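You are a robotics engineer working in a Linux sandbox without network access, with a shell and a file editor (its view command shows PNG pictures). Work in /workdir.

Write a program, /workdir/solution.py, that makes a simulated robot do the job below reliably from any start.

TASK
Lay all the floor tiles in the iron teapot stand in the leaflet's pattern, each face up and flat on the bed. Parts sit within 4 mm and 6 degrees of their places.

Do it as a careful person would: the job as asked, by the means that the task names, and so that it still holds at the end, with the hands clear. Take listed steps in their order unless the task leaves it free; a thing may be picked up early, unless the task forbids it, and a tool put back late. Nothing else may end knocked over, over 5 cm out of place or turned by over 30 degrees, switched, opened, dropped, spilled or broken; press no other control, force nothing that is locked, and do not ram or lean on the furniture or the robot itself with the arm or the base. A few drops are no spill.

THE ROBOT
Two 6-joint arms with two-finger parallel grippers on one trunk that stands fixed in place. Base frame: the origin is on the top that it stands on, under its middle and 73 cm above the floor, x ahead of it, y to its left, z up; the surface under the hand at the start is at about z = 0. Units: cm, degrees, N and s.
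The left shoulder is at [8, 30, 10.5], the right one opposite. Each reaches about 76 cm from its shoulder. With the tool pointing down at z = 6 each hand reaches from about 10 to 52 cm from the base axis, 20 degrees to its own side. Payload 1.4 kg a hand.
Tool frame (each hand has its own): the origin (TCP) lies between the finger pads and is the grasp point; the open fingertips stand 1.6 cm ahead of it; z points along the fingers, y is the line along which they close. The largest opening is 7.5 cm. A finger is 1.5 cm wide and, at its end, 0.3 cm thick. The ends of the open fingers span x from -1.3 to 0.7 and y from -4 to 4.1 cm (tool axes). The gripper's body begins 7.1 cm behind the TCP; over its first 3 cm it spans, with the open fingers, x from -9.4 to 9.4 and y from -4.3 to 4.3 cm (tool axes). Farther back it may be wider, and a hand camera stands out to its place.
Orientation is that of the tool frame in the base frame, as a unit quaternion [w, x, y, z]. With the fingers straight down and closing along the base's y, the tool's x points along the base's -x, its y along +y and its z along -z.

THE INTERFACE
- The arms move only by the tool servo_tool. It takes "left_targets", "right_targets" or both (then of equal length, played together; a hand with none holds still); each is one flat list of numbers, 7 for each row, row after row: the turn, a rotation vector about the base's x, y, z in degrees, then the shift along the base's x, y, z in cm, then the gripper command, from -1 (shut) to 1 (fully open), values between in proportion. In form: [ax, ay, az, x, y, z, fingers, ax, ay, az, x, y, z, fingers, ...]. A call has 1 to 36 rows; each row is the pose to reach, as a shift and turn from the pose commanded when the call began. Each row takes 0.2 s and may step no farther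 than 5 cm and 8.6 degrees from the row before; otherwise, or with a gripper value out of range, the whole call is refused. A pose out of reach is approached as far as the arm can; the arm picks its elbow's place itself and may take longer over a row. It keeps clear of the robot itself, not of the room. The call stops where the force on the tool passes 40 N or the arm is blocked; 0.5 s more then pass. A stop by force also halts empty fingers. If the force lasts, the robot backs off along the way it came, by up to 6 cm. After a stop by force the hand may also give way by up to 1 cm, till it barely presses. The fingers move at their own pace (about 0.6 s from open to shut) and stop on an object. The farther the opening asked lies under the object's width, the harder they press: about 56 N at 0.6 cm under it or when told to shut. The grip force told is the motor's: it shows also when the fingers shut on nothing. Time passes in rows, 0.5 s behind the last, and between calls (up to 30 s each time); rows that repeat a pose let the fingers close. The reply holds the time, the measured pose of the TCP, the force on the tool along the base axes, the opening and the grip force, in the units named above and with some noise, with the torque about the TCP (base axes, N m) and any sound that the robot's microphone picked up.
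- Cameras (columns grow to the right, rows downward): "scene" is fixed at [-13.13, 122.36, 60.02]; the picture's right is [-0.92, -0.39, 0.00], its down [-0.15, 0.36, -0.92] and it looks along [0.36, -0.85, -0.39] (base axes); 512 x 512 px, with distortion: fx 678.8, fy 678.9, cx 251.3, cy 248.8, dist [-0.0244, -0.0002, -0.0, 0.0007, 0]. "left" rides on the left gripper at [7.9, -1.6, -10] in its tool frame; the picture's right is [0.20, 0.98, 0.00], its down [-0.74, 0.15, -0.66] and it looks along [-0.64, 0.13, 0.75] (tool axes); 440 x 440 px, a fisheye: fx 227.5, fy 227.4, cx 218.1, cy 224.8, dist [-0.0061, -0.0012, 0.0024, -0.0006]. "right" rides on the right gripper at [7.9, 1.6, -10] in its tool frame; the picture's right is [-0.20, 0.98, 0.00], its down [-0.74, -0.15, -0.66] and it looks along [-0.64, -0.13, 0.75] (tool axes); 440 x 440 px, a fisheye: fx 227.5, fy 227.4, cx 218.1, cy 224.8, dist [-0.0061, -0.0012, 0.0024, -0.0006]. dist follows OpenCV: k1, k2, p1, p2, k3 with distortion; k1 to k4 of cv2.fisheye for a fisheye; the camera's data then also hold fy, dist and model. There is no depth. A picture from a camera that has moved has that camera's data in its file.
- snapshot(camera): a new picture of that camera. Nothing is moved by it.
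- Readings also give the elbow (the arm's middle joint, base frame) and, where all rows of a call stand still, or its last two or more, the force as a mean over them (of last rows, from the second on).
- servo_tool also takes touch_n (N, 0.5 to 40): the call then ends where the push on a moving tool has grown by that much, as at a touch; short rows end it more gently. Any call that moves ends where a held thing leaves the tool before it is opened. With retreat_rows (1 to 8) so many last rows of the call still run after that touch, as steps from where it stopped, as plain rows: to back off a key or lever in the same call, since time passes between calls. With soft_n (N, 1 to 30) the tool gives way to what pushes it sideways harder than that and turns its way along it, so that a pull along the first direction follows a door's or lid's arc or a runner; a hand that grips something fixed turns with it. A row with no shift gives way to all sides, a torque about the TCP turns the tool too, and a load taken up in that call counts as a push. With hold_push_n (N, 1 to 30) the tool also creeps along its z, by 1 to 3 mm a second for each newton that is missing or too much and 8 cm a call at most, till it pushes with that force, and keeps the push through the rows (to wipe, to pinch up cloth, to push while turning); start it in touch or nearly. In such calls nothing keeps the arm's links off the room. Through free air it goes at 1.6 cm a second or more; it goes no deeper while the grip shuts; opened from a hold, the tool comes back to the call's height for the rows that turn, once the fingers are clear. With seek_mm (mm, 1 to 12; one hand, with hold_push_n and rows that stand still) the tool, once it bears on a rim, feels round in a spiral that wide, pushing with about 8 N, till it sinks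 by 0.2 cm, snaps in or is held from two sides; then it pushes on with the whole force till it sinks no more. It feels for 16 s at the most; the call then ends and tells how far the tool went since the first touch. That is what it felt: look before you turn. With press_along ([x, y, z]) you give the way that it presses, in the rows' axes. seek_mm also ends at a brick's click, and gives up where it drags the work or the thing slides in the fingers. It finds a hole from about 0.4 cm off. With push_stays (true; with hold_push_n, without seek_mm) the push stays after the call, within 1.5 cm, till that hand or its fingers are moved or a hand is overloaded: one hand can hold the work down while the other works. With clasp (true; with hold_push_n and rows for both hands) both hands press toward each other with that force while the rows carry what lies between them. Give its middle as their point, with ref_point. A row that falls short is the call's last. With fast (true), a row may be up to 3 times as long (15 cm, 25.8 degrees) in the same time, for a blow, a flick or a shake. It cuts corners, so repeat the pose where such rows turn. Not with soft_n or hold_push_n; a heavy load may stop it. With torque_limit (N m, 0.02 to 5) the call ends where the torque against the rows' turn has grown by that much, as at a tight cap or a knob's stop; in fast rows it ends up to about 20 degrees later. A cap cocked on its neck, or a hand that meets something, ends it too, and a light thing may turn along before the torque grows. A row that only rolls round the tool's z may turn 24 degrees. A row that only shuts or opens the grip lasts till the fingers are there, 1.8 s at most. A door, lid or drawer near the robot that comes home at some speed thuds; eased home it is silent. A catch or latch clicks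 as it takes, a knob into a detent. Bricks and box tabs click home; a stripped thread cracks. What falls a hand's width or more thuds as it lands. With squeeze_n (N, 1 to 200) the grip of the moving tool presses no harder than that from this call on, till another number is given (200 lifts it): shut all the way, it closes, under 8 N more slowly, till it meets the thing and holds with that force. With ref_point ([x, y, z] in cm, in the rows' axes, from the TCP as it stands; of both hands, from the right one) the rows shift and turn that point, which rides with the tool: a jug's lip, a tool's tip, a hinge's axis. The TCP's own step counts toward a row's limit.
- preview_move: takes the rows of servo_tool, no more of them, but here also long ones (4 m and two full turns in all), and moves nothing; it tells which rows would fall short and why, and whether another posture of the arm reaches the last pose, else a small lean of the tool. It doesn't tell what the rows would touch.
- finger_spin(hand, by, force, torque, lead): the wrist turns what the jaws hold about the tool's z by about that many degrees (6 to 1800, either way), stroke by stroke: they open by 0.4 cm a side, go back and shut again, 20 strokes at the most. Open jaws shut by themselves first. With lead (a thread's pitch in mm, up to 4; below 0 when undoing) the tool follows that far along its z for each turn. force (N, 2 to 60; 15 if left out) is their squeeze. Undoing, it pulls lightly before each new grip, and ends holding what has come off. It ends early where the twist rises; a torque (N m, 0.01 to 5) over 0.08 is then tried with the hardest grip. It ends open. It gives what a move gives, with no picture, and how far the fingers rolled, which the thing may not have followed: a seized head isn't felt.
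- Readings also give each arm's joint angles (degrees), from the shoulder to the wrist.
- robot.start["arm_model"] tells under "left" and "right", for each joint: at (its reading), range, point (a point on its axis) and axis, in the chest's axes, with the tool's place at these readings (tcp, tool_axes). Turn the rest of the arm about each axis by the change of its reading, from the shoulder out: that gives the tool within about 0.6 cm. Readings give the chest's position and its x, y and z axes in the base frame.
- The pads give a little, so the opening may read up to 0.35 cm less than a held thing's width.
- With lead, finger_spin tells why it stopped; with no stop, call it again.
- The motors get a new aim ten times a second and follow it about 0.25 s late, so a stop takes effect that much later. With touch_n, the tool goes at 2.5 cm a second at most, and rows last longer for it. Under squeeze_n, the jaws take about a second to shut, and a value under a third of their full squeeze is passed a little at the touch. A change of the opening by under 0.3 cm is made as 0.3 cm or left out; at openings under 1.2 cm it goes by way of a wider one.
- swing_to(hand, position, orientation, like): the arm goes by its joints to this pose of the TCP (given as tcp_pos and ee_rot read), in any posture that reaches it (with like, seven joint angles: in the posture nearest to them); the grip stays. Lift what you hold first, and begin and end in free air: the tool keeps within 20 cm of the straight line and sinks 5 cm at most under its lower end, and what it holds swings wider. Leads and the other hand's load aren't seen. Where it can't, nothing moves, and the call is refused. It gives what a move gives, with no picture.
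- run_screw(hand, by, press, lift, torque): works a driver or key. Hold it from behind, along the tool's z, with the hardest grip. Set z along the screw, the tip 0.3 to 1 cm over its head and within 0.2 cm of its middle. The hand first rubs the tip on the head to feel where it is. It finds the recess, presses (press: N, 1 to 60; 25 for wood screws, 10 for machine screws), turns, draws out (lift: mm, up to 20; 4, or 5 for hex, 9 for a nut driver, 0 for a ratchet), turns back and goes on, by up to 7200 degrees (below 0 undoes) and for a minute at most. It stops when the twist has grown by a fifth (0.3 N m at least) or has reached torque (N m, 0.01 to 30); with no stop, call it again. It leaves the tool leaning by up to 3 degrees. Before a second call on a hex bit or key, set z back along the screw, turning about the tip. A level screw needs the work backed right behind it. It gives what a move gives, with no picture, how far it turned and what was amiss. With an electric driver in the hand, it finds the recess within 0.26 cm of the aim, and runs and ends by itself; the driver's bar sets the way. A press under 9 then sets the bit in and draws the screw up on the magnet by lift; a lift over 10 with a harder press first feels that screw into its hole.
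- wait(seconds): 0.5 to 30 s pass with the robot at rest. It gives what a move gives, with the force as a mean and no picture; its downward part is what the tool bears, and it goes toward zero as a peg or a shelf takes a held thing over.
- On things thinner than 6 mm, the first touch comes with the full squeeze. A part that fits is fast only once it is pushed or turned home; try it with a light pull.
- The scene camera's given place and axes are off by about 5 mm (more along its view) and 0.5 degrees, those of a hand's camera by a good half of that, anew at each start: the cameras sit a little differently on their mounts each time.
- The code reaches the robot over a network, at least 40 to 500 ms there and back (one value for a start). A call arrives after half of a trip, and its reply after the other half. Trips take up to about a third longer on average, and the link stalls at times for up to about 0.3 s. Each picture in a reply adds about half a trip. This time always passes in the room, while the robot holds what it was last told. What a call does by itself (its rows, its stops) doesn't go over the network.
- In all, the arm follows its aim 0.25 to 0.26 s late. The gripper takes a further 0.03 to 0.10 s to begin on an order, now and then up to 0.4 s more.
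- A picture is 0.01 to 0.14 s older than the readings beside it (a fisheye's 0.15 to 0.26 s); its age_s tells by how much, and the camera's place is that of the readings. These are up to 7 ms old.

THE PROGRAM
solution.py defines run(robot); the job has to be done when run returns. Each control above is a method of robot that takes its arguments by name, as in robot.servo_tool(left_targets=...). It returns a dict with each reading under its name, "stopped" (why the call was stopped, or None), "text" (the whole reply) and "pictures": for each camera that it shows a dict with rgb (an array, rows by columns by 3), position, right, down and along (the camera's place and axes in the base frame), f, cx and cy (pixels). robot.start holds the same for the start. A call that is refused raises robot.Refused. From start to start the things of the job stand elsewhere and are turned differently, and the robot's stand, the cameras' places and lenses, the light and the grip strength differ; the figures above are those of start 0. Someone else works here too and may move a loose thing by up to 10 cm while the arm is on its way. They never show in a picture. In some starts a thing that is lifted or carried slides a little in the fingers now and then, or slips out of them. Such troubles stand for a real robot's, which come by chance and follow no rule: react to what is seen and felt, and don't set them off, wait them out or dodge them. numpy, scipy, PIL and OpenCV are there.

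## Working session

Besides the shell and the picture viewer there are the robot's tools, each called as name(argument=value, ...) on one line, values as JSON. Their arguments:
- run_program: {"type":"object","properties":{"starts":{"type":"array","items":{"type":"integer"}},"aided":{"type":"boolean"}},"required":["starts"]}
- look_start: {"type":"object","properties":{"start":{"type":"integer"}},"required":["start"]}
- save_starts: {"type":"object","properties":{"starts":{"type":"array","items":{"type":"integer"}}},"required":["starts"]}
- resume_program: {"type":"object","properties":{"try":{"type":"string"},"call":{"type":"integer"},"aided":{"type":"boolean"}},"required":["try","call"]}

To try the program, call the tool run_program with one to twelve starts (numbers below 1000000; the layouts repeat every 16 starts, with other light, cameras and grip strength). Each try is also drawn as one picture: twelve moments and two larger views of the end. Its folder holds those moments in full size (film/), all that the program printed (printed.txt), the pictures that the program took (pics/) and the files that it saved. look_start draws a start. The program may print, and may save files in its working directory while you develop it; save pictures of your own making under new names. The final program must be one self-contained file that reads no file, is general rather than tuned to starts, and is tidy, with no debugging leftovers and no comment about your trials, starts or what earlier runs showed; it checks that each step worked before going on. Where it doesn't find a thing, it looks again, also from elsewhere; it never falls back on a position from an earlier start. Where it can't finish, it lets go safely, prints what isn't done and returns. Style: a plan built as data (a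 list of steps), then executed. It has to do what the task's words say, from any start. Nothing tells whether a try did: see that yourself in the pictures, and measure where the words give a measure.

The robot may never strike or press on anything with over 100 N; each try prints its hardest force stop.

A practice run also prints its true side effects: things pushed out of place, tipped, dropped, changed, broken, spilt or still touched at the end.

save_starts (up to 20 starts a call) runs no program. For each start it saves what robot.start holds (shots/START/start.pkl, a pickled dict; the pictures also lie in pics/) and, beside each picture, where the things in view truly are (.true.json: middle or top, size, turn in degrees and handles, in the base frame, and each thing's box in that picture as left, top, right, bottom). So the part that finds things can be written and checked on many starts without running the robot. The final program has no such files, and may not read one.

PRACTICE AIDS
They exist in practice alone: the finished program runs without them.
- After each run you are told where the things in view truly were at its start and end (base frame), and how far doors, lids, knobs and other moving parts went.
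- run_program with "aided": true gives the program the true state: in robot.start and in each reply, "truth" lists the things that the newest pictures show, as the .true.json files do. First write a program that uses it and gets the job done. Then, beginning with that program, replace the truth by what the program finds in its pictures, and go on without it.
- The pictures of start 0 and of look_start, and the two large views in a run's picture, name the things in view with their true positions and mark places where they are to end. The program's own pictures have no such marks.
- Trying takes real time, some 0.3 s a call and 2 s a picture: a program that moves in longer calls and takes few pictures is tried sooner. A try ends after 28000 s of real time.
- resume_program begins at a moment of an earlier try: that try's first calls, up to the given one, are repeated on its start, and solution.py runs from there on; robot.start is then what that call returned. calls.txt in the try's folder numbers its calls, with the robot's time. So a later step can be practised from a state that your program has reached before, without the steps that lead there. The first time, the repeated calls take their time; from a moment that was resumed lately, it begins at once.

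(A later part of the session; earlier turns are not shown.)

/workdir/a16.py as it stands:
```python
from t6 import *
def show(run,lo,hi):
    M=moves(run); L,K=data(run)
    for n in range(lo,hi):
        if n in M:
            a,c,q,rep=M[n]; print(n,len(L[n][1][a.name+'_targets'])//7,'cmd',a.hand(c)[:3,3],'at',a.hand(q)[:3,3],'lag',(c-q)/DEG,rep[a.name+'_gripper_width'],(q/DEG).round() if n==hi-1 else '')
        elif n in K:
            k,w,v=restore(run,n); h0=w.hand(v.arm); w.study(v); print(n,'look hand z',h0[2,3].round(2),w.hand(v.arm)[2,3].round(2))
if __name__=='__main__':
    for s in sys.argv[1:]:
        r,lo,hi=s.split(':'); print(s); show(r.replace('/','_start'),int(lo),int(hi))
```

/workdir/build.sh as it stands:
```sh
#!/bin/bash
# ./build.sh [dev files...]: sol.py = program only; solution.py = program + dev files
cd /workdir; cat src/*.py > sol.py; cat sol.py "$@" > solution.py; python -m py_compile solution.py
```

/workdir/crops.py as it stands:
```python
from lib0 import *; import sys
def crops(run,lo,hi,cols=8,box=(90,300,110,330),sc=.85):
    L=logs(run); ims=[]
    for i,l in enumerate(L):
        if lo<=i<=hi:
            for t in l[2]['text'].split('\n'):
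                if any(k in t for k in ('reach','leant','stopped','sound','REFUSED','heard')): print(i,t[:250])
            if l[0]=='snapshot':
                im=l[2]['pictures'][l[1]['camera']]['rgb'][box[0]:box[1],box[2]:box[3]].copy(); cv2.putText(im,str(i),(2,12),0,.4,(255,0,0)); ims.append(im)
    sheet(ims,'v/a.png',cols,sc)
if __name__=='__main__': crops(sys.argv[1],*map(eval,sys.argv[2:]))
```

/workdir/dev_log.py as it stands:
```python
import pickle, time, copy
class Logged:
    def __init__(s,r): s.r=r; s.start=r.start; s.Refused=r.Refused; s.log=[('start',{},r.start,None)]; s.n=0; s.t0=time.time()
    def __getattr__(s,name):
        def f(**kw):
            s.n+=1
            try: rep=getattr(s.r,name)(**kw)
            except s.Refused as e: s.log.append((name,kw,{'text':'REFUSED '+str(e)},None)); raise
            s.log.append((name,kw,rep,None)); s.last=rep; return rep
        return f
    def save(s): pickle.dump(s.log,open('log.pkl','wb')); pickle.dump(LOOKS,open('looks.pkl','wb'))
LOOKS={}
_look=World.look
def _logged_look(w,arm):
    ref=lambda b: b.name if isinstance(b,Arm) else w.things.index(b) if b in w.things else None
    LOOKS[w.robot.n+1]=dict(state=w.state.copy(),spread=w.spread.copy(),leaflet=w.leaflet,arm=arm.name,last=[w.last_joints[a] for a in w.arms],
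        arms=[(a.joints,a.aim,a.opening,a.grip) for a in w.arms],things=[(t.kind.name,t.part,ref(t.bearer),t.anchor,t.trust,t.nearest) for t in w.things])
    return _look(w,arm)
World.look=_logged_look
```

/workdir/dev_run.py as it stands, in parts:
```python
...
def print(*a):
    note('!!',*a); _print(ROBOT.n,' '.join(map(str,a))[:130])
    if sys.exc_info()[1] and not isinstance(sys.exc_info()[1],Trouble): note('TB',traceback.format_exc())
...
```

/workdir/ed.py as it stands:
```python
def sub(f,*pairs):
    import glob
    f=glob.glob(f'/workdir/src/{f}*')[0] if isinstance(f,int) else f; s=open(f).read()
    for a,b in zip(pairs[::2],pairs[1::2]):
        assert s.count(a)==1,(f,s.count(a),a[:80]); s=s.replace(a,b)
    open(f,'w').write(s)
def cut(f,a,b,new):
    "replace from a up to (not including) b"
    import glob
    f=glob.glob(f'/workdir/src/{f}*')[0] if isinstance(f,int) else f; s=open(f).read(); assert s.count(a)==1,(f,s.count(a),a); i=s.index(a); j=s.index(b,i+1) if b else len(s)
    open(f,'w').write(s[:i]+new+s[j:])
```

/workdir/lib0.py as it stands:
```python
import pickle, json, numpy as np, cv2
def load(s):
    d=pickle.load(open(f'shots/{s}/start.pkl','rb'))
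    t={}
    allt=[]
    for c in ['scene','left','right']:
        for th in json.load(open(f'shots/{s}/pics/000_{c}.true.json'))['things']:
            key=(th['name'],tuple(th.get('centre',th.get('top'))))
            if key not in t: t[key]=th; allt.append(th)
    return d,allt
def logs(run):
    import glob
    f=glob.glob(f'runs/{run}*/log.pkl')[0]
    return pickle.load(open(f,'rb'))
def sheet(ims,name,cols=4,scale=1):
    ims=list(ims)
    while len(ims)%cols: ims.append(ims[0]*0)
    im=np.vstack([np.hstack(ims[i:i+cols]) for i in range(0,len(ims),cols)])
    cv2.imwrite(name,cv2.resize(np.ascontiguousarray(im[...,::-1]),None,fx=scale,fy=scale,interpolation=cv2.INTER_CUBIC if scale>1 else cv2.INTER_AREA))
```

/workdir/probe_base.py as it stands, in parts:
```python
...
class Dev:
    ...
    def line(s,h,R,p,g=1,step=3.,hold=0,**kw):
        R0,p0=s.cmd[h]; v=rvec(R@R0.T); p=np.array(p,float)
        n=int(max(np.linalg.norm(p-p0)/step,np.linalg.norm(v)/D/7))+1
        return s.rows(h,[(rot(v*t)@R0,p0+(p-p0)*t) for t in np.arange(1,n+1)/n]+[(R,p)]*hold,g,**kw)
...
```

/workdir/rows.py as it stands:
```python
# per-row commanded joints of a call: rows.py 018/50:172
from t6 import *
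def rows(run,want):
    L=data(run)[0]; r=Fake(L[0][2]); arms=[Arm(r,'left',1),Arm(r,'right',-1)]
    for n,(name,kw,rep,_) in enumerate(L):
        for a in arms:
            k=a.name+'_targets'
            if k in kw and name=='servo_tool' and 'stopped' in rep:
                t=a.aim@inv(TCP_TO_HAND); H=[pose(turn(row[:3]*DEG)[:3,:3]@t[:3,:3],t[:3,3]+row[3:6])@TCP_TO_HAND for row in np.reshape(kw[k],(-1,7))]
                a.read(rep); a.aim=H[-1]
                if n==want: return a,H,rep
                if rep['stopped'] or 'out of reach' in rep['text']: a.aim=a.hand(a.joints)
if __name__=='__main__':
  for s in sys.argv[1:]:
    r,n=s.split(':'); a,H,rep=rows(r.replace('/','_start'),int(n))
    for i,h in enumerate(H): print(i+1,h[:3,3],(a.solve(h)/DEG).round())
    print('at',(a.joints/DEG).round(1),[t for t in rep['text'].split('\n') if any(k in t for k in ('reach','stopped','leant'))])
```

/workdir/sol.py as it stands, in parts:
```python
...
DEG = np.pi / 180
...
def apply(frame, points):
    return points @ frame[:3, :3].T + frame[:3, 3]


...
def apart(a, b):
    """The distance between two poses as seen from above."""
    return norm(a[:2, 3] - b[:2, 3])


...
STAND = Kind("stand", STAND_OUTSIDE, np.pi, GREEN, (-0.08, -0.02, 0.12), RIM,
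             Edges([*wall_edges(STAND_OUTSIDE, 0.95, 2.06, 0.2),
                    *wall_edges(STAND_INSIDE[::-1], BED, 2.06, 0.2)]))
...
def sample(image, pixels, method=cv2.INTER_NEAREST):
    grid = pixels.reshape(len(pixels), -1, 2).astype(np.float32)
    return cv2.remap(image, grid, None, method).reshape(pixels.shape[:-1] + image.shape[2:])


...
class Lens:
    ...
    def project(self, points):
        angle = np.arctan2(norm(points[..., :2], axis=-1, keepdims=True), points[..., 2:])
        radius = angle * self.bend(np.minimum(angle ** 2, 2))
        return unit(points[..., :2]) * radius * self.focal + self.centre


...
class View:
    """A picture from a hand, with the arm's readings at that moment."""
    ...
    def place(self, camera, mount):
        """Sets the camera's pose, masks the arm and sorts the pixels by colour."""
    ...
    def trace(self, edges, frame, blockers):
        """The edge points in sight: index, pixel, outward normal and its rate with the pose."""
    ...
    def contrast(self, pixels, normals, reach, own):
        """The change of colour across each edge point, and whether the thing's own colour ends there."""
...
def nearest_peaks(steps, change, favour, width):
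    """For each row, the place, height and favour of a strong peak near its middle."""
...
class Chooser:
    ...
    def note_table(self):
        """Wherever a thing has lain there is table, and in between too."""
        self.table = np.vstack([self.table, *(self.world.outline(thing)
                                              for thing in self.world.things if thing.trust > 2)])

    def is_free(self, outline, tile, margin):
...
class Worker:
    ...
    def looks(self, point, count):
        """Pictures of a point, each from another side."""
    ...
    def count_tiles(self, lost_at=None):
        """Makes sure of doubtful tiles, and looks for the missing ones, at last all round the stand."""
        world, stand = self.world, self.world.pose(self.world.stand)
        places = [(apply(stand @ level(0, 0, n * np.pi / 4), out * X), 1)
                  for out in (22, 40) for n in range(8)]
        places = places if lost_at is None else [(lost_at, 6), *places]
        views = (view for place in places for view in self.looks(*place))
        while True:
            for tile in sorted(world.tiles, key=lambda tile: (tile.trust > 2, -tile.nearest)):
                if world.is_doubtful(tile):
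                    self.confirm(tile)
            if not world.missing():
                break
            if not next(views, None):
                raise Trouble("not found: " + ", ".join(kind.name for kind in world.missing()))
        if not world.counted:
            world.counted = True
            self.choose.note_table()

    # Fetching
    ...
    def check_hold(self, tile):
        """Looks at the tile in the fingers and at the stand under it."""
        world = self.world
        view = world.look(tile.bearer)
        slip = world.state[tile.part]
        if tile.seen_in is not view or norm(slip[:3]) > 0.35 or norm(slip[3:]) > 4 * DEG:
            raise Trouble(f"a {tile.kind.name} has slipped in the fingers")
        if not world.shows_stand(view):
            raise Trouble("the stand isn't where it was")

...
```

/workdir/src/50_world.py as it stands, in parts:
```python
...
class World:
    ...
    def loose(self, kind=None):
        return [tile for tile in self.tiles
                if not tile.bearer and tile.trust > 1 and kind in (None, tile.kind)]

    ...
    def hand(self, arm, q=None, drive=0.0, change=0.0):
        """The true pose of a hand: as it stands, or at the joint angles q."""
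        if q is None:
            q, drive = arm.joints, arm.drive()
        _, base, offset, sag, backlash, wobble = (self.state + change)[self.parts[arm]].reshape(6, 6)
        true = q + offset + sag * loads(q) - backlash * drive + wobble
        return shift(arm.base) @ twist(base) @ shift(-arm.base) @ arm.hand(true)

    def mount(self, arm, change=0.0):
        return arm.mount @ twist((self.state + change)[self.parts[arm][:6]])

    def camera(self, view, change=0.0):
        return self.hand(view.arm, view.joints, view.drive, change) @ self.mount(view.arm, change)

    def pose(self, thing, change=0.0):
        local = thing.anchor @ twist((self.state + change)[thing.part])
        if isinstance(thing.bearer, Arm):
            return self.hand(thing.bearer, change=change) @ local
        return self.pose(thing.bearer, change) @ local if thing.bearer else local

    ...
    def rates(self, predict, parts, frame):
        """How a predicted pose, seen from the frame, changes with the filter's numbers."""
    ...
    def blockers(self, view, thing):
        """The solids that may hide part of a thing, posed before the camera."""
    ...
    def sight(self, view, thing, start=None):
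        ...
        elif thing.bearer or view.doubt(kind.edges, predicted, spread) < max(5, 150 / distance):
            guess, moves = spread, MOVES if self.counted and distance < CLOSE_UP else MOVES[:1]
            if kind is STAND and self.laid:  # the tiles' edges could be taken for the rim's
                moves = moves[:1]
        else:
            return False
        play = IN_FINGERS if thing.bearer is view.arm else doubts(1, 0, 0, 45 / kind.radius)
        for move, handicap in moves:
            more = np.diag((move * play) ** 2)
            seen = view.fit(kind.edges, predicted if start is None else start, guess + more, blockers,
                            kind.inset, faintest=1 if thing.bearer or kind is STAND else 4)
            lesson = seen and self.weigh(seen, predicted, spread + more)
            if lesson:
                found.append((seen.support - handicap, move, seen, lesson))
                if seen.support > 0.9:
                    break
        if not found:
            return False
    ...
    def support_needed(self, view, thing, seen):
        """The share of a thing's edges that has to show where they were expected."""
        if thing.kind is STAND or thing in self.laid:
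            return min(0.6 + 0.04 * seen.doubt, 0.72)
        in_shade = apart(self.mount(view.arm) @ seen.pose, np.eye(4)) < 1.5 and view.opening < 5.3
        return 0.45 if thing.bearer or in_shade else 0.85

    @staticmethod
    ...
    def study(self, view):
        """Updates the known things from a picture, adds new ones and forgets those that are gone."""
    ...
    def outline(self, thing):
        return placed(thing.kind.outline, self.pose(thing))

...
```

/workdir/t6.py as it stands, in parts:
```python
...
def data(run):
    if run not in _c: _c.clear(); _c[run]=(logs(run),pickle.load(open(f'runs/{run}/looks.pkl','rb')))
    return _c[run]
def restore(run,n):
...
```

```bash
cd /workdir && python - <<'E'
from ed import *
sub(70,'''        self.table = np.vstack([self.table, *(self.world.outline(thing)
                                              for thing in self.world.things if thing.trust > 2)])
''','''        self.table = np.vstack([self.table, *map(self.world.outline, [self.world.stand, *self.world.loose()])])
''')
sub(80,'''        if not world.counted:
            world.counted = True
            self.choose.note_table()
''','''        world.counted = True
        self.choose.note_table()
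''')
E
./build.sh dev_log.py dev_run.py; sed -n '2,200p' runs/018_start60/trace.txt | grep -v '^    \+[a-z^~]' | cut -c1-170 | head -50; python crops.py 018_start60 100 200 6 "(0,330,0,440)" .5
```

```text
  48 confirm red flower [52.31 13.97 56.8 ]
  51   confirm red flower [52.3  13.97 56.87]
  51 take red flower [52.3  13.97 56.87] left 270 35
  59   sink []
  64   take [-0.02 -0.3   0.27 -0.38 -0.06  0.3 ] open 4.94
  64 set_aside [38.73 26.26 56.87]
  71   sink ['[24.65 -4.31 -1.41  0.48 11.74] lag [-0.07  1.72 -0.14 -0.4   0.2   0.18]']
  77   let_go 
  77 take long border [ 22.27 -12.68  93.65] right 0 0
  89   take [ 0.1  -0.03  0.01 -0.2  -0.1  -0.07] open 2.09
  92   check_hold [0.23 0.14 2.94 1.17 0.56] slip [ 0.    0.01 -0.   -0.07  0.02 -0.08]
  97   check_hold [ 0.21 -0.33  1.85  2.1  -0.09] slip [-0.    0.01 -0.   -0.08  0.02 -0.06]
  97   hover goal [ 0.   -0.18  0.68  0.    0.  ]
 101   sink ['[-0.2  -0.04 -0.01  1.43 -0.08] lag [-0.06  2.02  0.12 -0.2  -0.07 -0.01]']
 102   check_hold [-0.19 -0.05 -0.04  0.35 -0.1 ] slip [-0.02  0.01 -0.03 -0.63 -1.05 -0.05]
 106   unload ['[-0.2  -0.07  0.14  0.39 -0.2 ] lag [ 0.05 -1.27  0.09 -0.24  0.03 -0.02]']
 107   slide ['[ 0.02 -0.04  0.11  0.52 -0.02] lag [ 0.03 -0.04 -0.01  0.12 -0.01  0.01]']
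 108   check_hold [ 0.01 -0.07  0.11  0.6  -0.04] slip [-0.02  0.01 -0.02 -0.75 -1.14 -0.03]
 113   let_go [ 0.01 -0.07 -0.    0.01 -0.32]
 113 take long border [45.03 -4.19 88.16] right 0 12
 124   take [ 0.01 -0.01  0.06  0.16 -0.11 -0.07] open 2.05
 127   check_hold [ 0.   -0.09  2.42  1.25  0.34] slip [ 0.   -0.   -0.    0.04 -0.06 -0.03]
 132 !! lay the long border at (0, -4.7): a long border has slipped in the fingers
 138 !! lay the long border at (0, -4.7): Matrix is not positive definite
 138 TB Traceback (most recent call last):
  File "solution.py", line 1946, in carry_out
  File "solution.py", line 1883, in recover
  File "solution.py", line 1606, in find_stand
  File "solution.py", line 1594, in looks
  File "solution.py", line 1979, in _logged_look
  File "solution.py", line 908, in look
  File "solution.py", line 953, in study
  File "solution.py", line 857, in sight
  File "solution.py", line 609, in fit
  File "solution.py", line 590, in search
  File "numpy/random/_generator.pyx", line 3925, in numpy.random._generator.Generator.multivariate_normal
numpy.linalg.LinAlgError: Matrix is not positive definite

 142 !! lay the long border at (0, -4.7): Matrix is not positive definite
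 142 TB Traceback (most recent call last):
  File "solution.py", line 1946, in carry_out
  File "solution.py", line 1883, in recover
  File "solution.py", line 1606, in find_stand
  File "solution.py", line 1594, in looks
  File "solution.py", line 1979, in _logged_look
  File "solution.py", line 908, in look
  File "solution.py", line 953, in study
  File "solution.py", line 857, in sight
114 every row is in reach
125 every row is in reach
136 every row is in reach
140 every row is in reach
144 every row is in reach
148 every row is in reach
152 every row is in reach
156 every row is in reach
160 every row is in reach
164 every row is in reach
168 every row is in reach
172 every row is in reach
173 the right upper arm leant on something, up to 9 N
173 heard: thud
173 stopped in row 17 (right hand): the held thing left the tool; the commanded pose is now the measured one
175 every row is in reach
```

View /workdir/v/a.png

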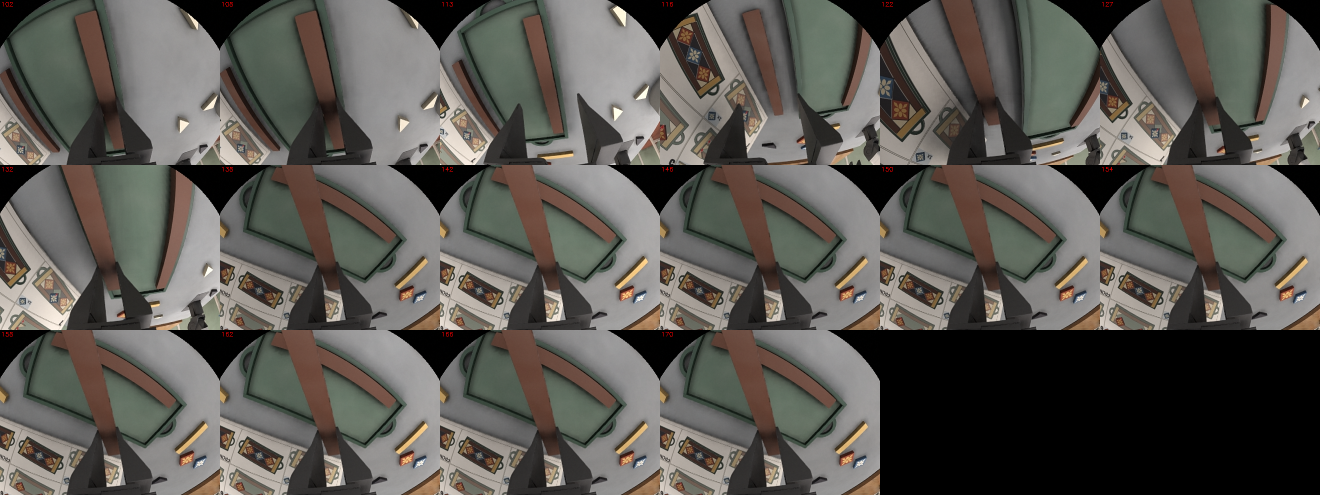

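```bash
cd /workdir && D=16 python t7.py 018/60:long:127 018/60:long:132 | cut -c1-600; python - <<'E'
from t6 import *
k,w,v=restore('018_start60',138)
_s=View.search
def s(self,edges,frame,spread,doubt,*a):
    try: return _s(self,edges,frame,spread,doubt,*a)
    except Exception as e: print('fail',np.linalg.eigvalsh(spread)*1e6,doubt,frame[:3,3],len(edges.points)); raise
View.search=s
print(np.linalg.eigvalsh(w.spread)[:3]*1e6)
try: w.study(v)
except Exception as e: print(e)
E
python a16.py 018/60:126:137;  tail -8 runs/018_start60/trace.txt | cut -c1-150; python rows.py 018/60:173 | awk 'NR%3==0'
```

```text
018/60:long:127 grain 1.7
  fit [38.94 -5.68  3.83] sup 0.60 doubt 1.8 [ 0.   -0.01 -0.    0.06 -0.1  -0.04] tone [-0.88  0.34 -0.05] d 15  fit [38.94 -5.68  3.83] sup 0.62 doubt 6.6 [-0.   -0.   -0.04  0.52 -0.99  0.05] tone [-0.89  0.34 -0.04] d 15  fit [38.94 -5.68  3.83] sup 0.58 doubt 17.0 [-0.26 -0.04 -0.54  1.39  3.24 -0.43] tone [-0.93  0.37 -0.05] d 15  fit [38.94 -5.68  3.83] sup 0.59 doubt 38.1 [ 0.45  0.03  0.28 -3.27 -4.18  0.75] tone [-0.74  0.3  -0.05] d 15   -> True
018/60:long:132 grain 2.0
  fit [38.88 -5.51  3.18] sup 0.55 doubt 0.7 [ 0.   -0.   -0.01  0.03 -0.14  0.01] tone [-0.81  0.32 -0.05] d 15  fit [38.88 -5.51  3.18] sup 0.55 doubt 6.4 [ 0.02 -0.    0.    0.12 -1.12  0.12] tone [-0.86  0.32 -0.04] d 15  fit [38.88 -5.51  3.18] sup 0.59 doubt 16.9 [-0.08 -0.02 -0.31  0.54  6.03 -0.52] tone [-0.88  0.35 -0.05] d 15  fit [38.88 -5.51  3.18] sup 0.92 doubt 38.0 [-1.02 -0.05 -0.33  0.67  1.58 -0.34] tone [-0.87  0.37 -0.06] d 15   -> True
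[-30.49   0.01   0.02]
fail [   -26.78     59.74    269.44   1237.41   4057.9  416416.84] 1.8343019764985746 [-0.42 -2.86 14.42] 188
Matrix is not positive definite
018/60:126:137
126 4 cmd [38.26 -6.45  5.7 ] at [38.28 -6.52  4.88] lag [ 0.12 -1.77  0.81 -0.65  0.15  0.58] 2.05 
127 look hand z 4.65 4.66
128 4 cmd [38.24 -6.33  4.59] at [38.13 -6.46  3.6 ] lag [ 0.25 -1.75  0.39 -0.43  0.47  0.4 ] 2.05 
129 28 cmd [38.24 -6.33  4.59] at [38.   -6.37  4.16] lag [-0.03 -0.35 -0.45  0.12  0.27 -0.  ] 2.05 
130 28 cmd [38.34 -6.35  4.66] at [38.13 -6.32  4.2 ] lag [-0.08 -0.32 -0.55  0.38  0.26 -0.11] 2.05 
131 28 cmd [38.35 -6.4   4.69] at [38.16 -6.38  4.13] lag [-0.08 -0.56 -0.44  0.32  0.24 -0.1 ] 2.05 
132 look hand z 4.0 3.99
133 2 cmd [38.35 -6.4   4.69] at [38.16 -6.38  4.13] lag [-0.08 -0.56 -0.44  0.32  0.24 -0.1 ] 2.05 
134 7 cmd [38.59 -6.22  6.72] at [38.27 -6.23  5.28] lag [-0.15 -1.74 -0.64  0.44  0.22 -0.09] 2.05 
135 3 cmd [38.44 -6.37  7.52] at [38.21 -6.31  6.57] lag [-0.16 -0.51 -1.36  1.18  0.21 -0.12] 2.05 
    r = gufunc(a, signature=signature)
    raise LinAlgError("Matrix is not positive definite")
numpy.linalg.LinAlgError: Matrix is not positive definite

 170 !! Not done: lay the long border at (0, -4.7); lay the short border at (11.9, 0); lay the short border at (-11.9, 0); lay the small triangle at (
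 171 set_aside [ 21.23  -1.24 100.5 ]
 173 !! take the hands away: the right arm stopped: stopped in row 17 (right hand): the held thing left the tool; the commanded pose is now the measur
3 [ 28.59 -11.19   9.9 ] [40. 16. 90. 75. 89. -1.]
6 [ 21.61 -17.22  11.48] [ 40.  -5. 109.  76.  90.  -1.]
9 [ 16.73 -20.69  12.52] [ 45. -19. 118.  81.  91. -10.]
12 [ 16.38 -19.7   12.52] [ 53. -19. 118.  81.  91. -24.]
15 [ 16.81 -15.69  11.48] [ 61. -15. 117.  76.  89. -38.]
18 [19.32 -7.78  8.35] [ 61.  -1. 111.  63.  83. -38.]
21 [21.02 -2.21  6.05] [ 61.   9. 106.  56.  79. -38.]
```

```bash
cd /workdir && python - <<'E'
from ed import *
sub(50,'''            more = np.diag((move * play) ** 2)
''','''            more = rates[:, thing.part] * (move * play) ** 2 @ rates[:, thing.part].T
''')
E
./build.sh dev_log.py dev_run.py; grep -h -B3 "slipped" runs/01[5-8]_*/trace.txt | cut -c1-150; grep -l slipped runs/01[5-8]_*/trace.txt; python - <<'E'
from t6 import *
ims=[]
L=data('018_start60')[0]
for n in (122,127,132): ims.append(cv2.resize(L[n][2]['pictures']['right']['rgb'][0:330,110:330],None,fx=2,fy=2,interpolation=cv2.INTER_CUBIC))
sheet(ims,'v/a.png',3,1)
E
```

```text
  63   take [-0.03  0.08  0.22  0.02  0.29 -0.25] open 2.3
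  63 set_aside [37.5  40.29 26.06]
  65   check_hold [ 5.22 15.61  3.09  1.55 25.75] slip [-0.    0.01 -0.   -0.   -0.06 -0.05]
  69 !! fetch the far tiles: a small triangle has slipped in the fingers
--
 113 take long border [45.03 -4.19 88.16] right 0 12
 124   take [ 0.01 -0.01  0.06  0.16 -0.11 -0.07] open 2.05
 127   check_hold [ 0.   -0.09  2.42  1.25  0.34] slip [ 0.   -0.   -0.    0.04 -0.06 -0.03]
 132 !! lay the long border at (0, -4.7): a long border has slipped in the fingers
--
 795   check_hold [-0.26  0.23  0.31  1.06  0.05] slip [-0.07 -0.02 -0.33 -0.07  0.55 -0.01]
 800   unload ['[-0.22  0.19  0.66  0.67  0.09] lag [ 0.03 -1.27  0.11 -0.12 -0.01  0.01]']
 801   slide ['[-0.02 -0.04  0.69  0.55 -0.06] lag [-0.06  0.04 -0.06  0.13 -0.02 -0.  ]']
 802 !! lay the large triangle at (3.6, -1.82): a large triangle has slipped in the fingers
runs/015_start14/trace.txt
runs/018_start60/trace.txt
runs/018_start62/trace.txt
```

View /workdir/v/a.png

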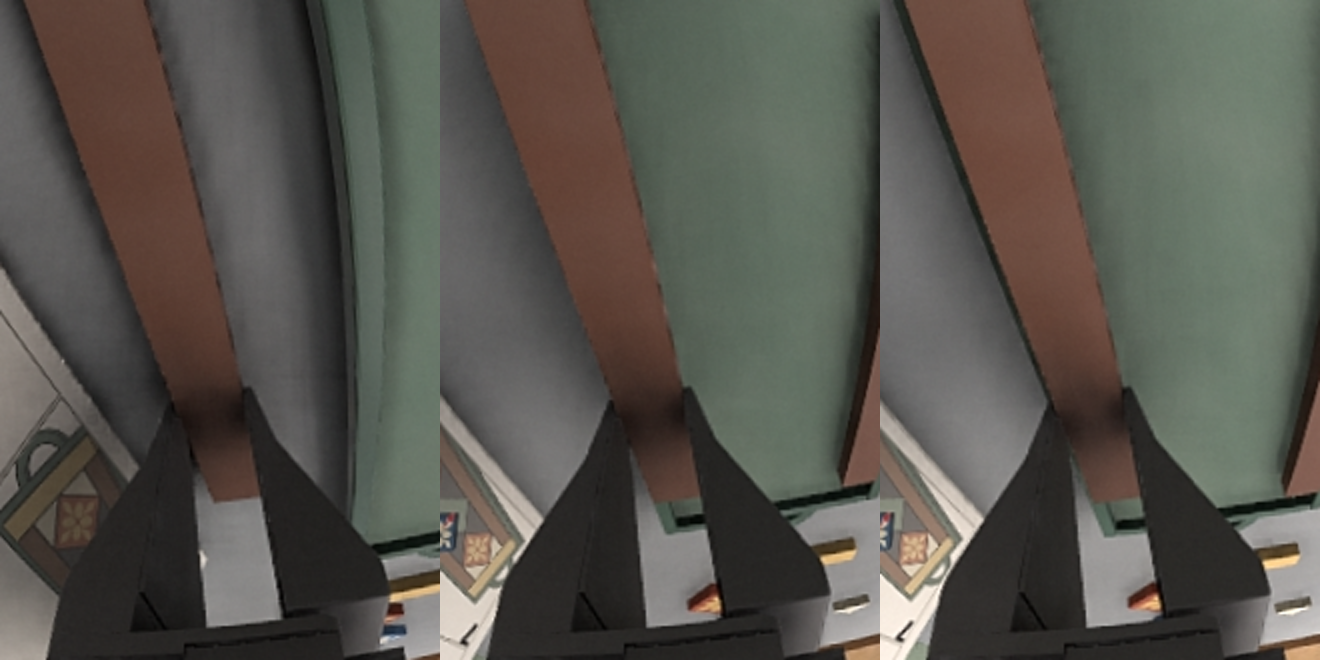

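```bash
cd /workdir && cat > lines.py <<'E'
# per-line misfit of the held/nearest tile at zero move
from t6 import *
def lines(run,n,pre):
    k,w,v=restore(run,n); v.place(w.camera(v),w.mount(v.arm)); t=min([t for t in w.things if t.kind.name.startswith(pre)],key=lambda t:apart(w.pose(t),w.hand(v.arm)))
    if not isinstance(t.bearer,Arm): w.study(v)
    F=inv(v.camera)@w.pose(t); e=t.kind.edges; i,p,nr,r=v.trace(e,F,w.blockers(v,t))
    own=np.where(e.weight[i,None]==1,sample(v.rgb,v.lens.project(apply(F,t.kind.inset[i]))),np.nan)
    o,s,_=nearest_peaks(*v.contrast(p,nr,4,own),2)
    print(run,n,*[f'L{l}:{(e.line[i]==l).sum()} {np.percentile(o[e.line[i]==l],[20,50,80]).round(1)} s{np.median(s[e.line[i]==l]):.0f};' for l in np.unique(e.line[i])])
    return v
if __name__=='__main__':
    ims=[]
    for a in sys.argv[1:]:
        r,pre,n=a.split(':'); v=lines(r.replace('/','_start'),int(n),pre); ims.append(cv2.resize(np.uint8(255*(v.rgb[140:270,160:300]/255)**.6),None,fx=2.4,fy=2.4,interpolation=cv2.INTER_CUBIC))
    sheet(ims,'v/a.png',4,1)
E
python - <<'E'
import pickle
for r,a,b in (('62',765,805),('57',741,775),('57',58,85)): print([n for n in pickle.load(open(f'/workdir/runs/018_start{r}/looks.pkl','rb')) if a<=n<=b])
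E
python lines.py 018/60:long:122 018/60:long:127 018/60:long:132; grep "^ 7[6-9][0-9]" runs/018_start62/trace.txt | cut -c1-130
```

```text
[772, 777, 782, 786, 790, 795, 802]
[741, 744, 750, 755, 760, 765, 774]
[58, 61, 67, 72, 77, 82]
018_start60 122 L0:31 [-0.8 -0.4  0. ] s23; L2:4 [-3.5 -3.5 -3.5] s0; L4:16 [-0.4 -0.3 -0.1] s20; L5:18 [-0.2  0.1  0.3] s19; L6:9 [-3.5 -3.5 -3.5] s0;
018_start60 127 L0:31 [-1.  -0.4  0.2] s20; L2:4 [-3.5 -3.5 -3.5] s0; L4:16 [-0.5 -0.3  0.1] s14; L5:18 [-0.4  0.   0.4] s15; L6:9 [-3.5 -3.5 -3.5] s0;
018_start60 132 L0:31 [-0.7 -0.3  1.4] s44; L2:4 [-3.5 -3.5 -3.5] s0; L4:17 [-0.5 -0.2  0. ] s17; L5:18 [-0.6 -0.2  0.1] s12; L6:9 [-3.5 -3.5 -3.5] s0;
 761   let_go [-0.02 -0.01  0.    0.01  0.25]
 761 take large triangle [  29.63   -7.44 -125.88] left 0 0
 774   take [ 0.01  0.06  0.08  0.13 -0.14  0.12] open 3.37
 777   check_hold [-0.55  0.02  2.43  2.15 -1.04] slip [-0.   -0.   -0.    0.01  0.02 -0.  ]
 782   check_hold [-0.35 -0.    1.5   0.95 -0.02] slip [-0.12 -0.01 -0.23  0.3   1.36 -0.17]
 786   check_hold [-0.02  0.01  1.8   1.48  0.16] slip [-0.1  -0.02 -0.28  0.09  1.06 -0.11]
 790   check_hold [-0.11 -0.04  1.8   1.19 -0.01] slip [-0.08 -0.02 -0.32 -0.04  0.81 -0.04]
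 790   hover goal [-0.25  0.09  1.2   0.    0.  ]
 794   sink ['[-0.26  0.23  0.33  1.13  0.01] lag [-0.01  2.21  0.02 -0.01 -0.04  0.02]']
 795   check_hold [-0.26  0.23  0.31  1.06  0.05] slip [-0.07 -0.02 -0.33 -0.07  0.55 -0.01]
```

```bash
cd /workdir && python lines.py 018/62:large:772 018/62:large:777 018/62:large:782 018/62:large:790 018/57:red:744 018/57:red:750 018/57:red:755 018/57:red:765; cp v/a.png v/b.png; D=22 B="(0,620,200,600)" S=.8 python t7.py 018/60:long:113 018/60:long:116 018/60:long:122 018/60:long:132 | cut -c1-420
```

```text
018_start62 772 L0:5 [-0.2 -0.   0.3] s35; L2:10 [-0.2  0.   0.2] s26; L4:11 [-0.   0.1  0.2] s15; L5:12 [-0.2 -0.1 -0. ] s35;
018_start62 777 L0:5 [-0.4  0.1  0.2] s23; L2:10 [-0.4 -0.2 -0.1] s101; L4:11 [-0.2  0.   0.1] s7; L5:12 [-0.2 -0.1 -0. ] s20;
018_start62 782 L0:5 [0.  0.1 0.2] s30; L2:10 [-3.2  0.1  1.9] s31; L4:11 [1.9 2.1 2.4] s10; L5:12 [1.5 1.8 2. ] s18;
018_start62 790 L0:6 [0.  0.1 0.3] s22; L2:10 [-0.6 -0.3 -0.1] s79; L4:11 [-0.3 -0.   0.3] s8; L5:13 [-0.5 -0.3 -0. ] s14;
018_start57 744 L0:13 [-0.1  0.1  0.3] s23; L2:13 [-0.2 -0.   0. ] s23; L4:13 [-0.2 -0.   0.1] s24; L6:13 [-0.2 -0.1  0. ] s42; L7:13 [-0.6 -0.6 -0.5] s38;
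018_start57 750 L0:4 [0.1 0.2 0.3] s22; L2:12 [-0.2 -0.1 -0.1] s23; L4:4 [0.2 0.3 0.5] s23; L6:13 [-0.1  0.1  0.1] s33; L7:13 [-0.8 -0.7 -0.6] s32;
018_start57 755 L0:4 [-1.7 -1.5 -1.2] s52; L2:12 [-0.5 -0.3 -0.1] s28; L4:4 [-0.3 -0.3 -0.2] s26; L6:13 [0.4 2.6 2.8] s16; L7:13 [0.5 0.7 0.9] s18;
018_start57 765 L0:4 [-0.1  0.3  0.5] s59; L2:12 [-0.4 -0.2 -0.1] s20; L4:4 [-0.2  0.1  0.2] s29; L6:13 [-0.   0.1  0.1] s32; L7:13 [-0.5 -0.4 -0.3] s15;
018/60:long:113 grain 1.7
  fit [29.47 -5.67  1.42] sup 1.00 doubt 6.7 [ 0.01  0.   -0.02 -0.02  0.06 -0.27] tone [-0.69  0.48 -0.08] d 18   -> True
018/60:long:116 grain 2.4
  fit [45.03 -4.19 -0.  ] sup 1.00 doubt 0.9 [ 0.07  0.04 -0.08  0.11 -0.    0.04] tone [-0.59  0.46 -0.09] d 20   -> True
  fit [29.47 -5.67  1.42] sup 1.00 doubt 0.4 [-0.01  0.01  0.01 -0.02  0.07  0.03] tone [-0.95  0.3  -0.06] d 22   -> True
018/60:long:122 grain 2.2
  fit [45.03 -4.18 -0.  ] sup 0.58 doubt 8.3 [ 0.   -0.07 -0.02  0.04 -0.04 -0.15] tone [-0.76  0.32 -0.07] d 15  fit [45.03 -4.18 -0.  ] sup 0.58 doubt 9.8 [ 0.01 -0.07 -0.02  0.05 -0.05 -0.16] tone [-0.76  0.32 -0.07] d 15  fit [45.03 -4.18 -0.  ] sup 0.58 doubt 16.1 [ 0.02 -0.07 -0.02  0.05 -0.05 -0.16] tone [-0.76  0.32 -0.07] d 15  fit [45.03 -4.18 -0.  ] sup 0.57 doubt 32.2 [ 0.07 -0.08 -0.02  0.05 -0.04 -0.18]
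  fit [29.46 -5.67  1.42] sup 0.94 doubt 0.5 [-0.    0.01  0.01 -0.03  0.03  0.02] tone [-0.21  0.18 -0.04] d 19   -> True
018/60:long:132 grain 2.0
  fit [38.88 -5.51  3.18] sup 0.55 doubt 0.7 [ 0.   -0.   -0.01  0.03 -0.14  0.01] tone [-0.81  0.32 -0.05] d 15  fit [38.88 -5.51  3.18] sup 0.55 doubt 6.4 [ 0.02 -0.   -0.01  0.14 -1.05  0.12] tone [-0.85  0.32 -0.05] d 15  fit [38.88 -5.51  3.18] sup 0.59 doubt 16.9 [-0.07 -0.02 -0.32  0.77  5.87 -0.56] tone [-0.88  0.35 -0.05] d 15  fit [38.88 -5.51  3.18] sup 0.90 doubt 38.0 [-1.05 -0.05 -0.32  0.99  1.55 -0.38]
  fit [29.46 -5.67  1.42] sup 1.00 doubt 0.7 [ 0.   -0.   -0.   -0.01  0.01 -0.04] tone [-0.44  0.39 -0.08] d 18   -> True
```

View /workdir/v/a.png

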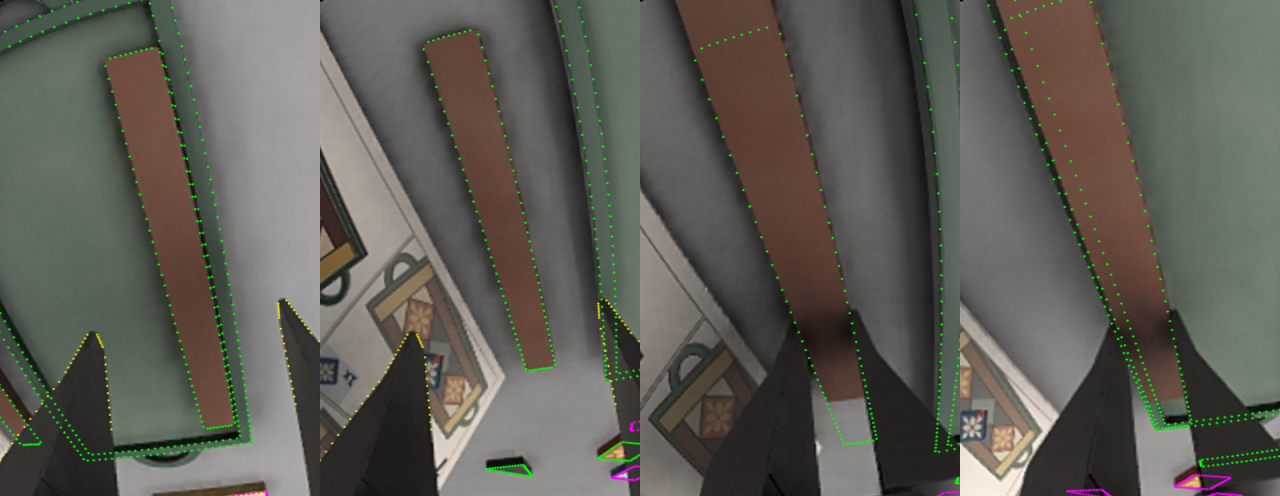

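View /workdir/v/b.png

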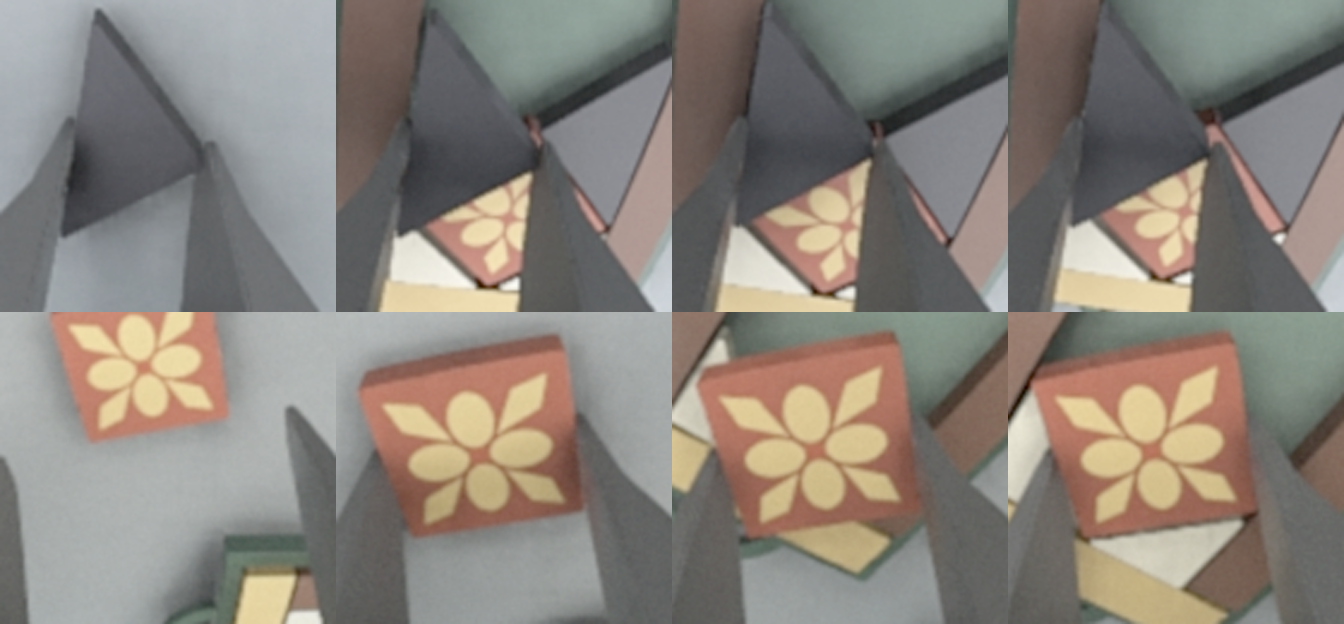

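```bash
cd /workdir && cat > sup.py <<'E'
# support of closing looks / let-go looks by kind
from t6 import *
import glob
R={}
for d in sorted(glob.glob('runs/018_*')+glob.glob('runs/016_*')):
    run=d[5:]; L,K=data(run); ns=sorted(K)
    for n,m in zip(ns,ns[1:]):
        held=lambda k:[t for t in K[k]['things'] if t[2] in('left','right')]
        if bool(held(n))!=bool(held(m)):
            closing=bool(held(m)); part=(held(m) or held(n))[0][1][0]
            k,w,v=restore(run,n if closing else m); t=[t for t in w.things if t.part[0]==part]
            if not t or not(closing or t[0].bearer): continue
            t=t[0]; S=[]; f=v.fit; s=w.sight
            def sight(view,thing,*a):
                def fit(*a,**k):
                    r=f(*a,**k); S.extend([r.support] if r and thing is t else []); return r
                v.fit=fit; return s(view,thing,*a) if thing is t or thing.kind is STAND else False
            w.sight=sight; w.discover=lambda v:None; w.study(v)
            R.setdefault(('close' if closing else 'laid',t.kind.name),[]).append((round(max(S[:1],default=0),2),f'{run[1:3]}/{run[9:]}:{n if closing else m}'))
for k in sorted(R): print(k,len(R[k]),*[f'{a} {b}' for a,b in sorted(R[k])[:4]],'median',sorted(R[k])[len(R[k])//2][0])
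E
timeout 500 python sup.py
```

```text
('close', 'blue flower') 8 0.96 16/2:127 0.97 16/5:805 0.97 18/55:983 1.0 18/50:144 median 1.0
('close', 'large triangle') 37 0.8 18/54:67 0.83 16/6:579 0.85 18/55:906 0.88 18/62:898 median 1.0
('close', 'long border') 18 0.58 18/60:122 0.87 18/58:133 0.89 16/2:407 0.89 18/55:277 median 0.97
('close', 'red flower') 22 0.7 18/57:724 0.93 16/2:211 0.93 18/62:108 0.96 18/55:217 median 1.0
('close', 'short border') 25 0.9 18/57:178 0.93 16/6:191 0.93 18/54:188 0.95 16/6:224 median 0.98
('close', 'small triangle') 41 0.68 18/62:533 0.73 16/5:341 0.82 18/57:383 0.86 18/51:261 median 0.95
('laid', 'blue flower') 5 1.0 16/5:838 1.0 18/55:1010 1.0 18/57:1082 1.0 18/58:849 median 1.0
('laid', 'large triangle') 25 0.79 16/2:914 0.83 18/57:938 0.84 16/5:600 0.85 18/58:691 median 0.93
('laid', 'long border') 17 0.96 18/54:179 0.96 18/55:269 0.98 18/57:131 0.99 18/57:93 median 1.0
('laid', 'red flower') 14 0.92 18/58:532 0.94 18/55:735 0.96 16/6:529 0.98 16/2:873 median 1.0
('laid', 'short border') 16 1.0 16/2:492 1.0 16/2:539 1.0 16/5:296 1.0 16/5:331 median 1.0
('laid', 'small triangle') 28 0.94 16/6:364 0.97 16/6:435 0.97 18/57:308 0.97 18/58:438 median 1.0
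```

```bash
cd /workdir && python - <<'E'
from ed import *
sub(50,'''        return 0.45 if thing.bearer or in_shade else 0.85
''','''        return 0.45 if thing.bearer else 0.56 + 0.02 * thing.kind.radius if in_shade else 0.85
''')
sub(80,'norm(slip[:3]) > 0.35 or norm(slip[3:]) > 4 * DEG','norm(slip[:3]) > 0.55 or norm(slip[3:]) > 6 * DEG')
E
./build.sh dev_log.py dev_run.py
for d in runs/01[1-8]_*; do [ -f $d/trace.txt ] && echo "${d#runs/} takes=$(grep -c '^ *[0-9]*   take' $d/trace.txt) $(grep -B1 'held thing left' $d/trace.txt | grep -v '^--' | cut -c1-28 | tr -s ' ' | tr '\n' ';')"; done | awk '{printf "%s | ", $0}'; python tr.py 018/52 | tail -1 | cut -c1-500; python crops.py 018_start52 186 230 5 "(0,330,0,440)" .6 | grep -v every
```

```text
011_start0 takes=13  | 012_start11 takes=0  | 012_start15 takes=0  | 012_start5 takes=0  | 012_start8 takes=0  | 013_start11 takes=0  | 013_start15 takes=17  | 013_start5 takes=1  | 013_start8 takes=2  | 015_start0 takes=16  | 015_start10 takes=16  122 take long border [ 45.6; 132 !! lay the long border ; | 015_start11 takes=20  | 015_start13 takes=20  611 take large triangle [ 1; 622 !! lay the large triang; | 015_start14 takes=1  | 015_start17 takes=2  | 015_start2 takes=3  | 015_start3 takes=3  | 015_start4 takes=2  | 015_start5 takes=2  | 015_start7 takes=2  | 015_start8 takes=18  59 set_aside [ 28.18 -56; 60 !! fetch the far tiles:; | 016_start2 takes=21  | 016_start5 takes=19  | 016_start6 takes=16  | 018_start50 takes=3  | 018_start51 takes=4  | 018_start52 takes=4  193 take [ 0.1 0.03 -0.; 195 !! lay the long border ; | 018_start54 takes=6  | 018_start55 takes=18  | 018_start57 takes=21  | 018_start58 takes=16  | 018_start60 takes=3  171 set_aside [ 21.23 -1.2; 173 !! take the hands away:; | 018_start62 takes=21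  | 183 long r0: [195 the right arm stopped: stopped in row 5 (right hand): the held thing left the tool; the co] [c GONE ] [c GONE ] [c GONE ] [281 not found: long border, small triangle, large triangle] [c GONE ] [365 not found: long border, small triangle, large triangle] [c GONE ] [c GONE ] [c GONE ] [459 not found: long border, small triangle, large triangle] [c GONE ] [543 not found: long border, small triangle, large triangle] [c GONE ] [627 not found: long border, small triangle, large trian
195 stopped in row 5 (right hand): the held thing left the tool; the commanded pose is now the measured one
```

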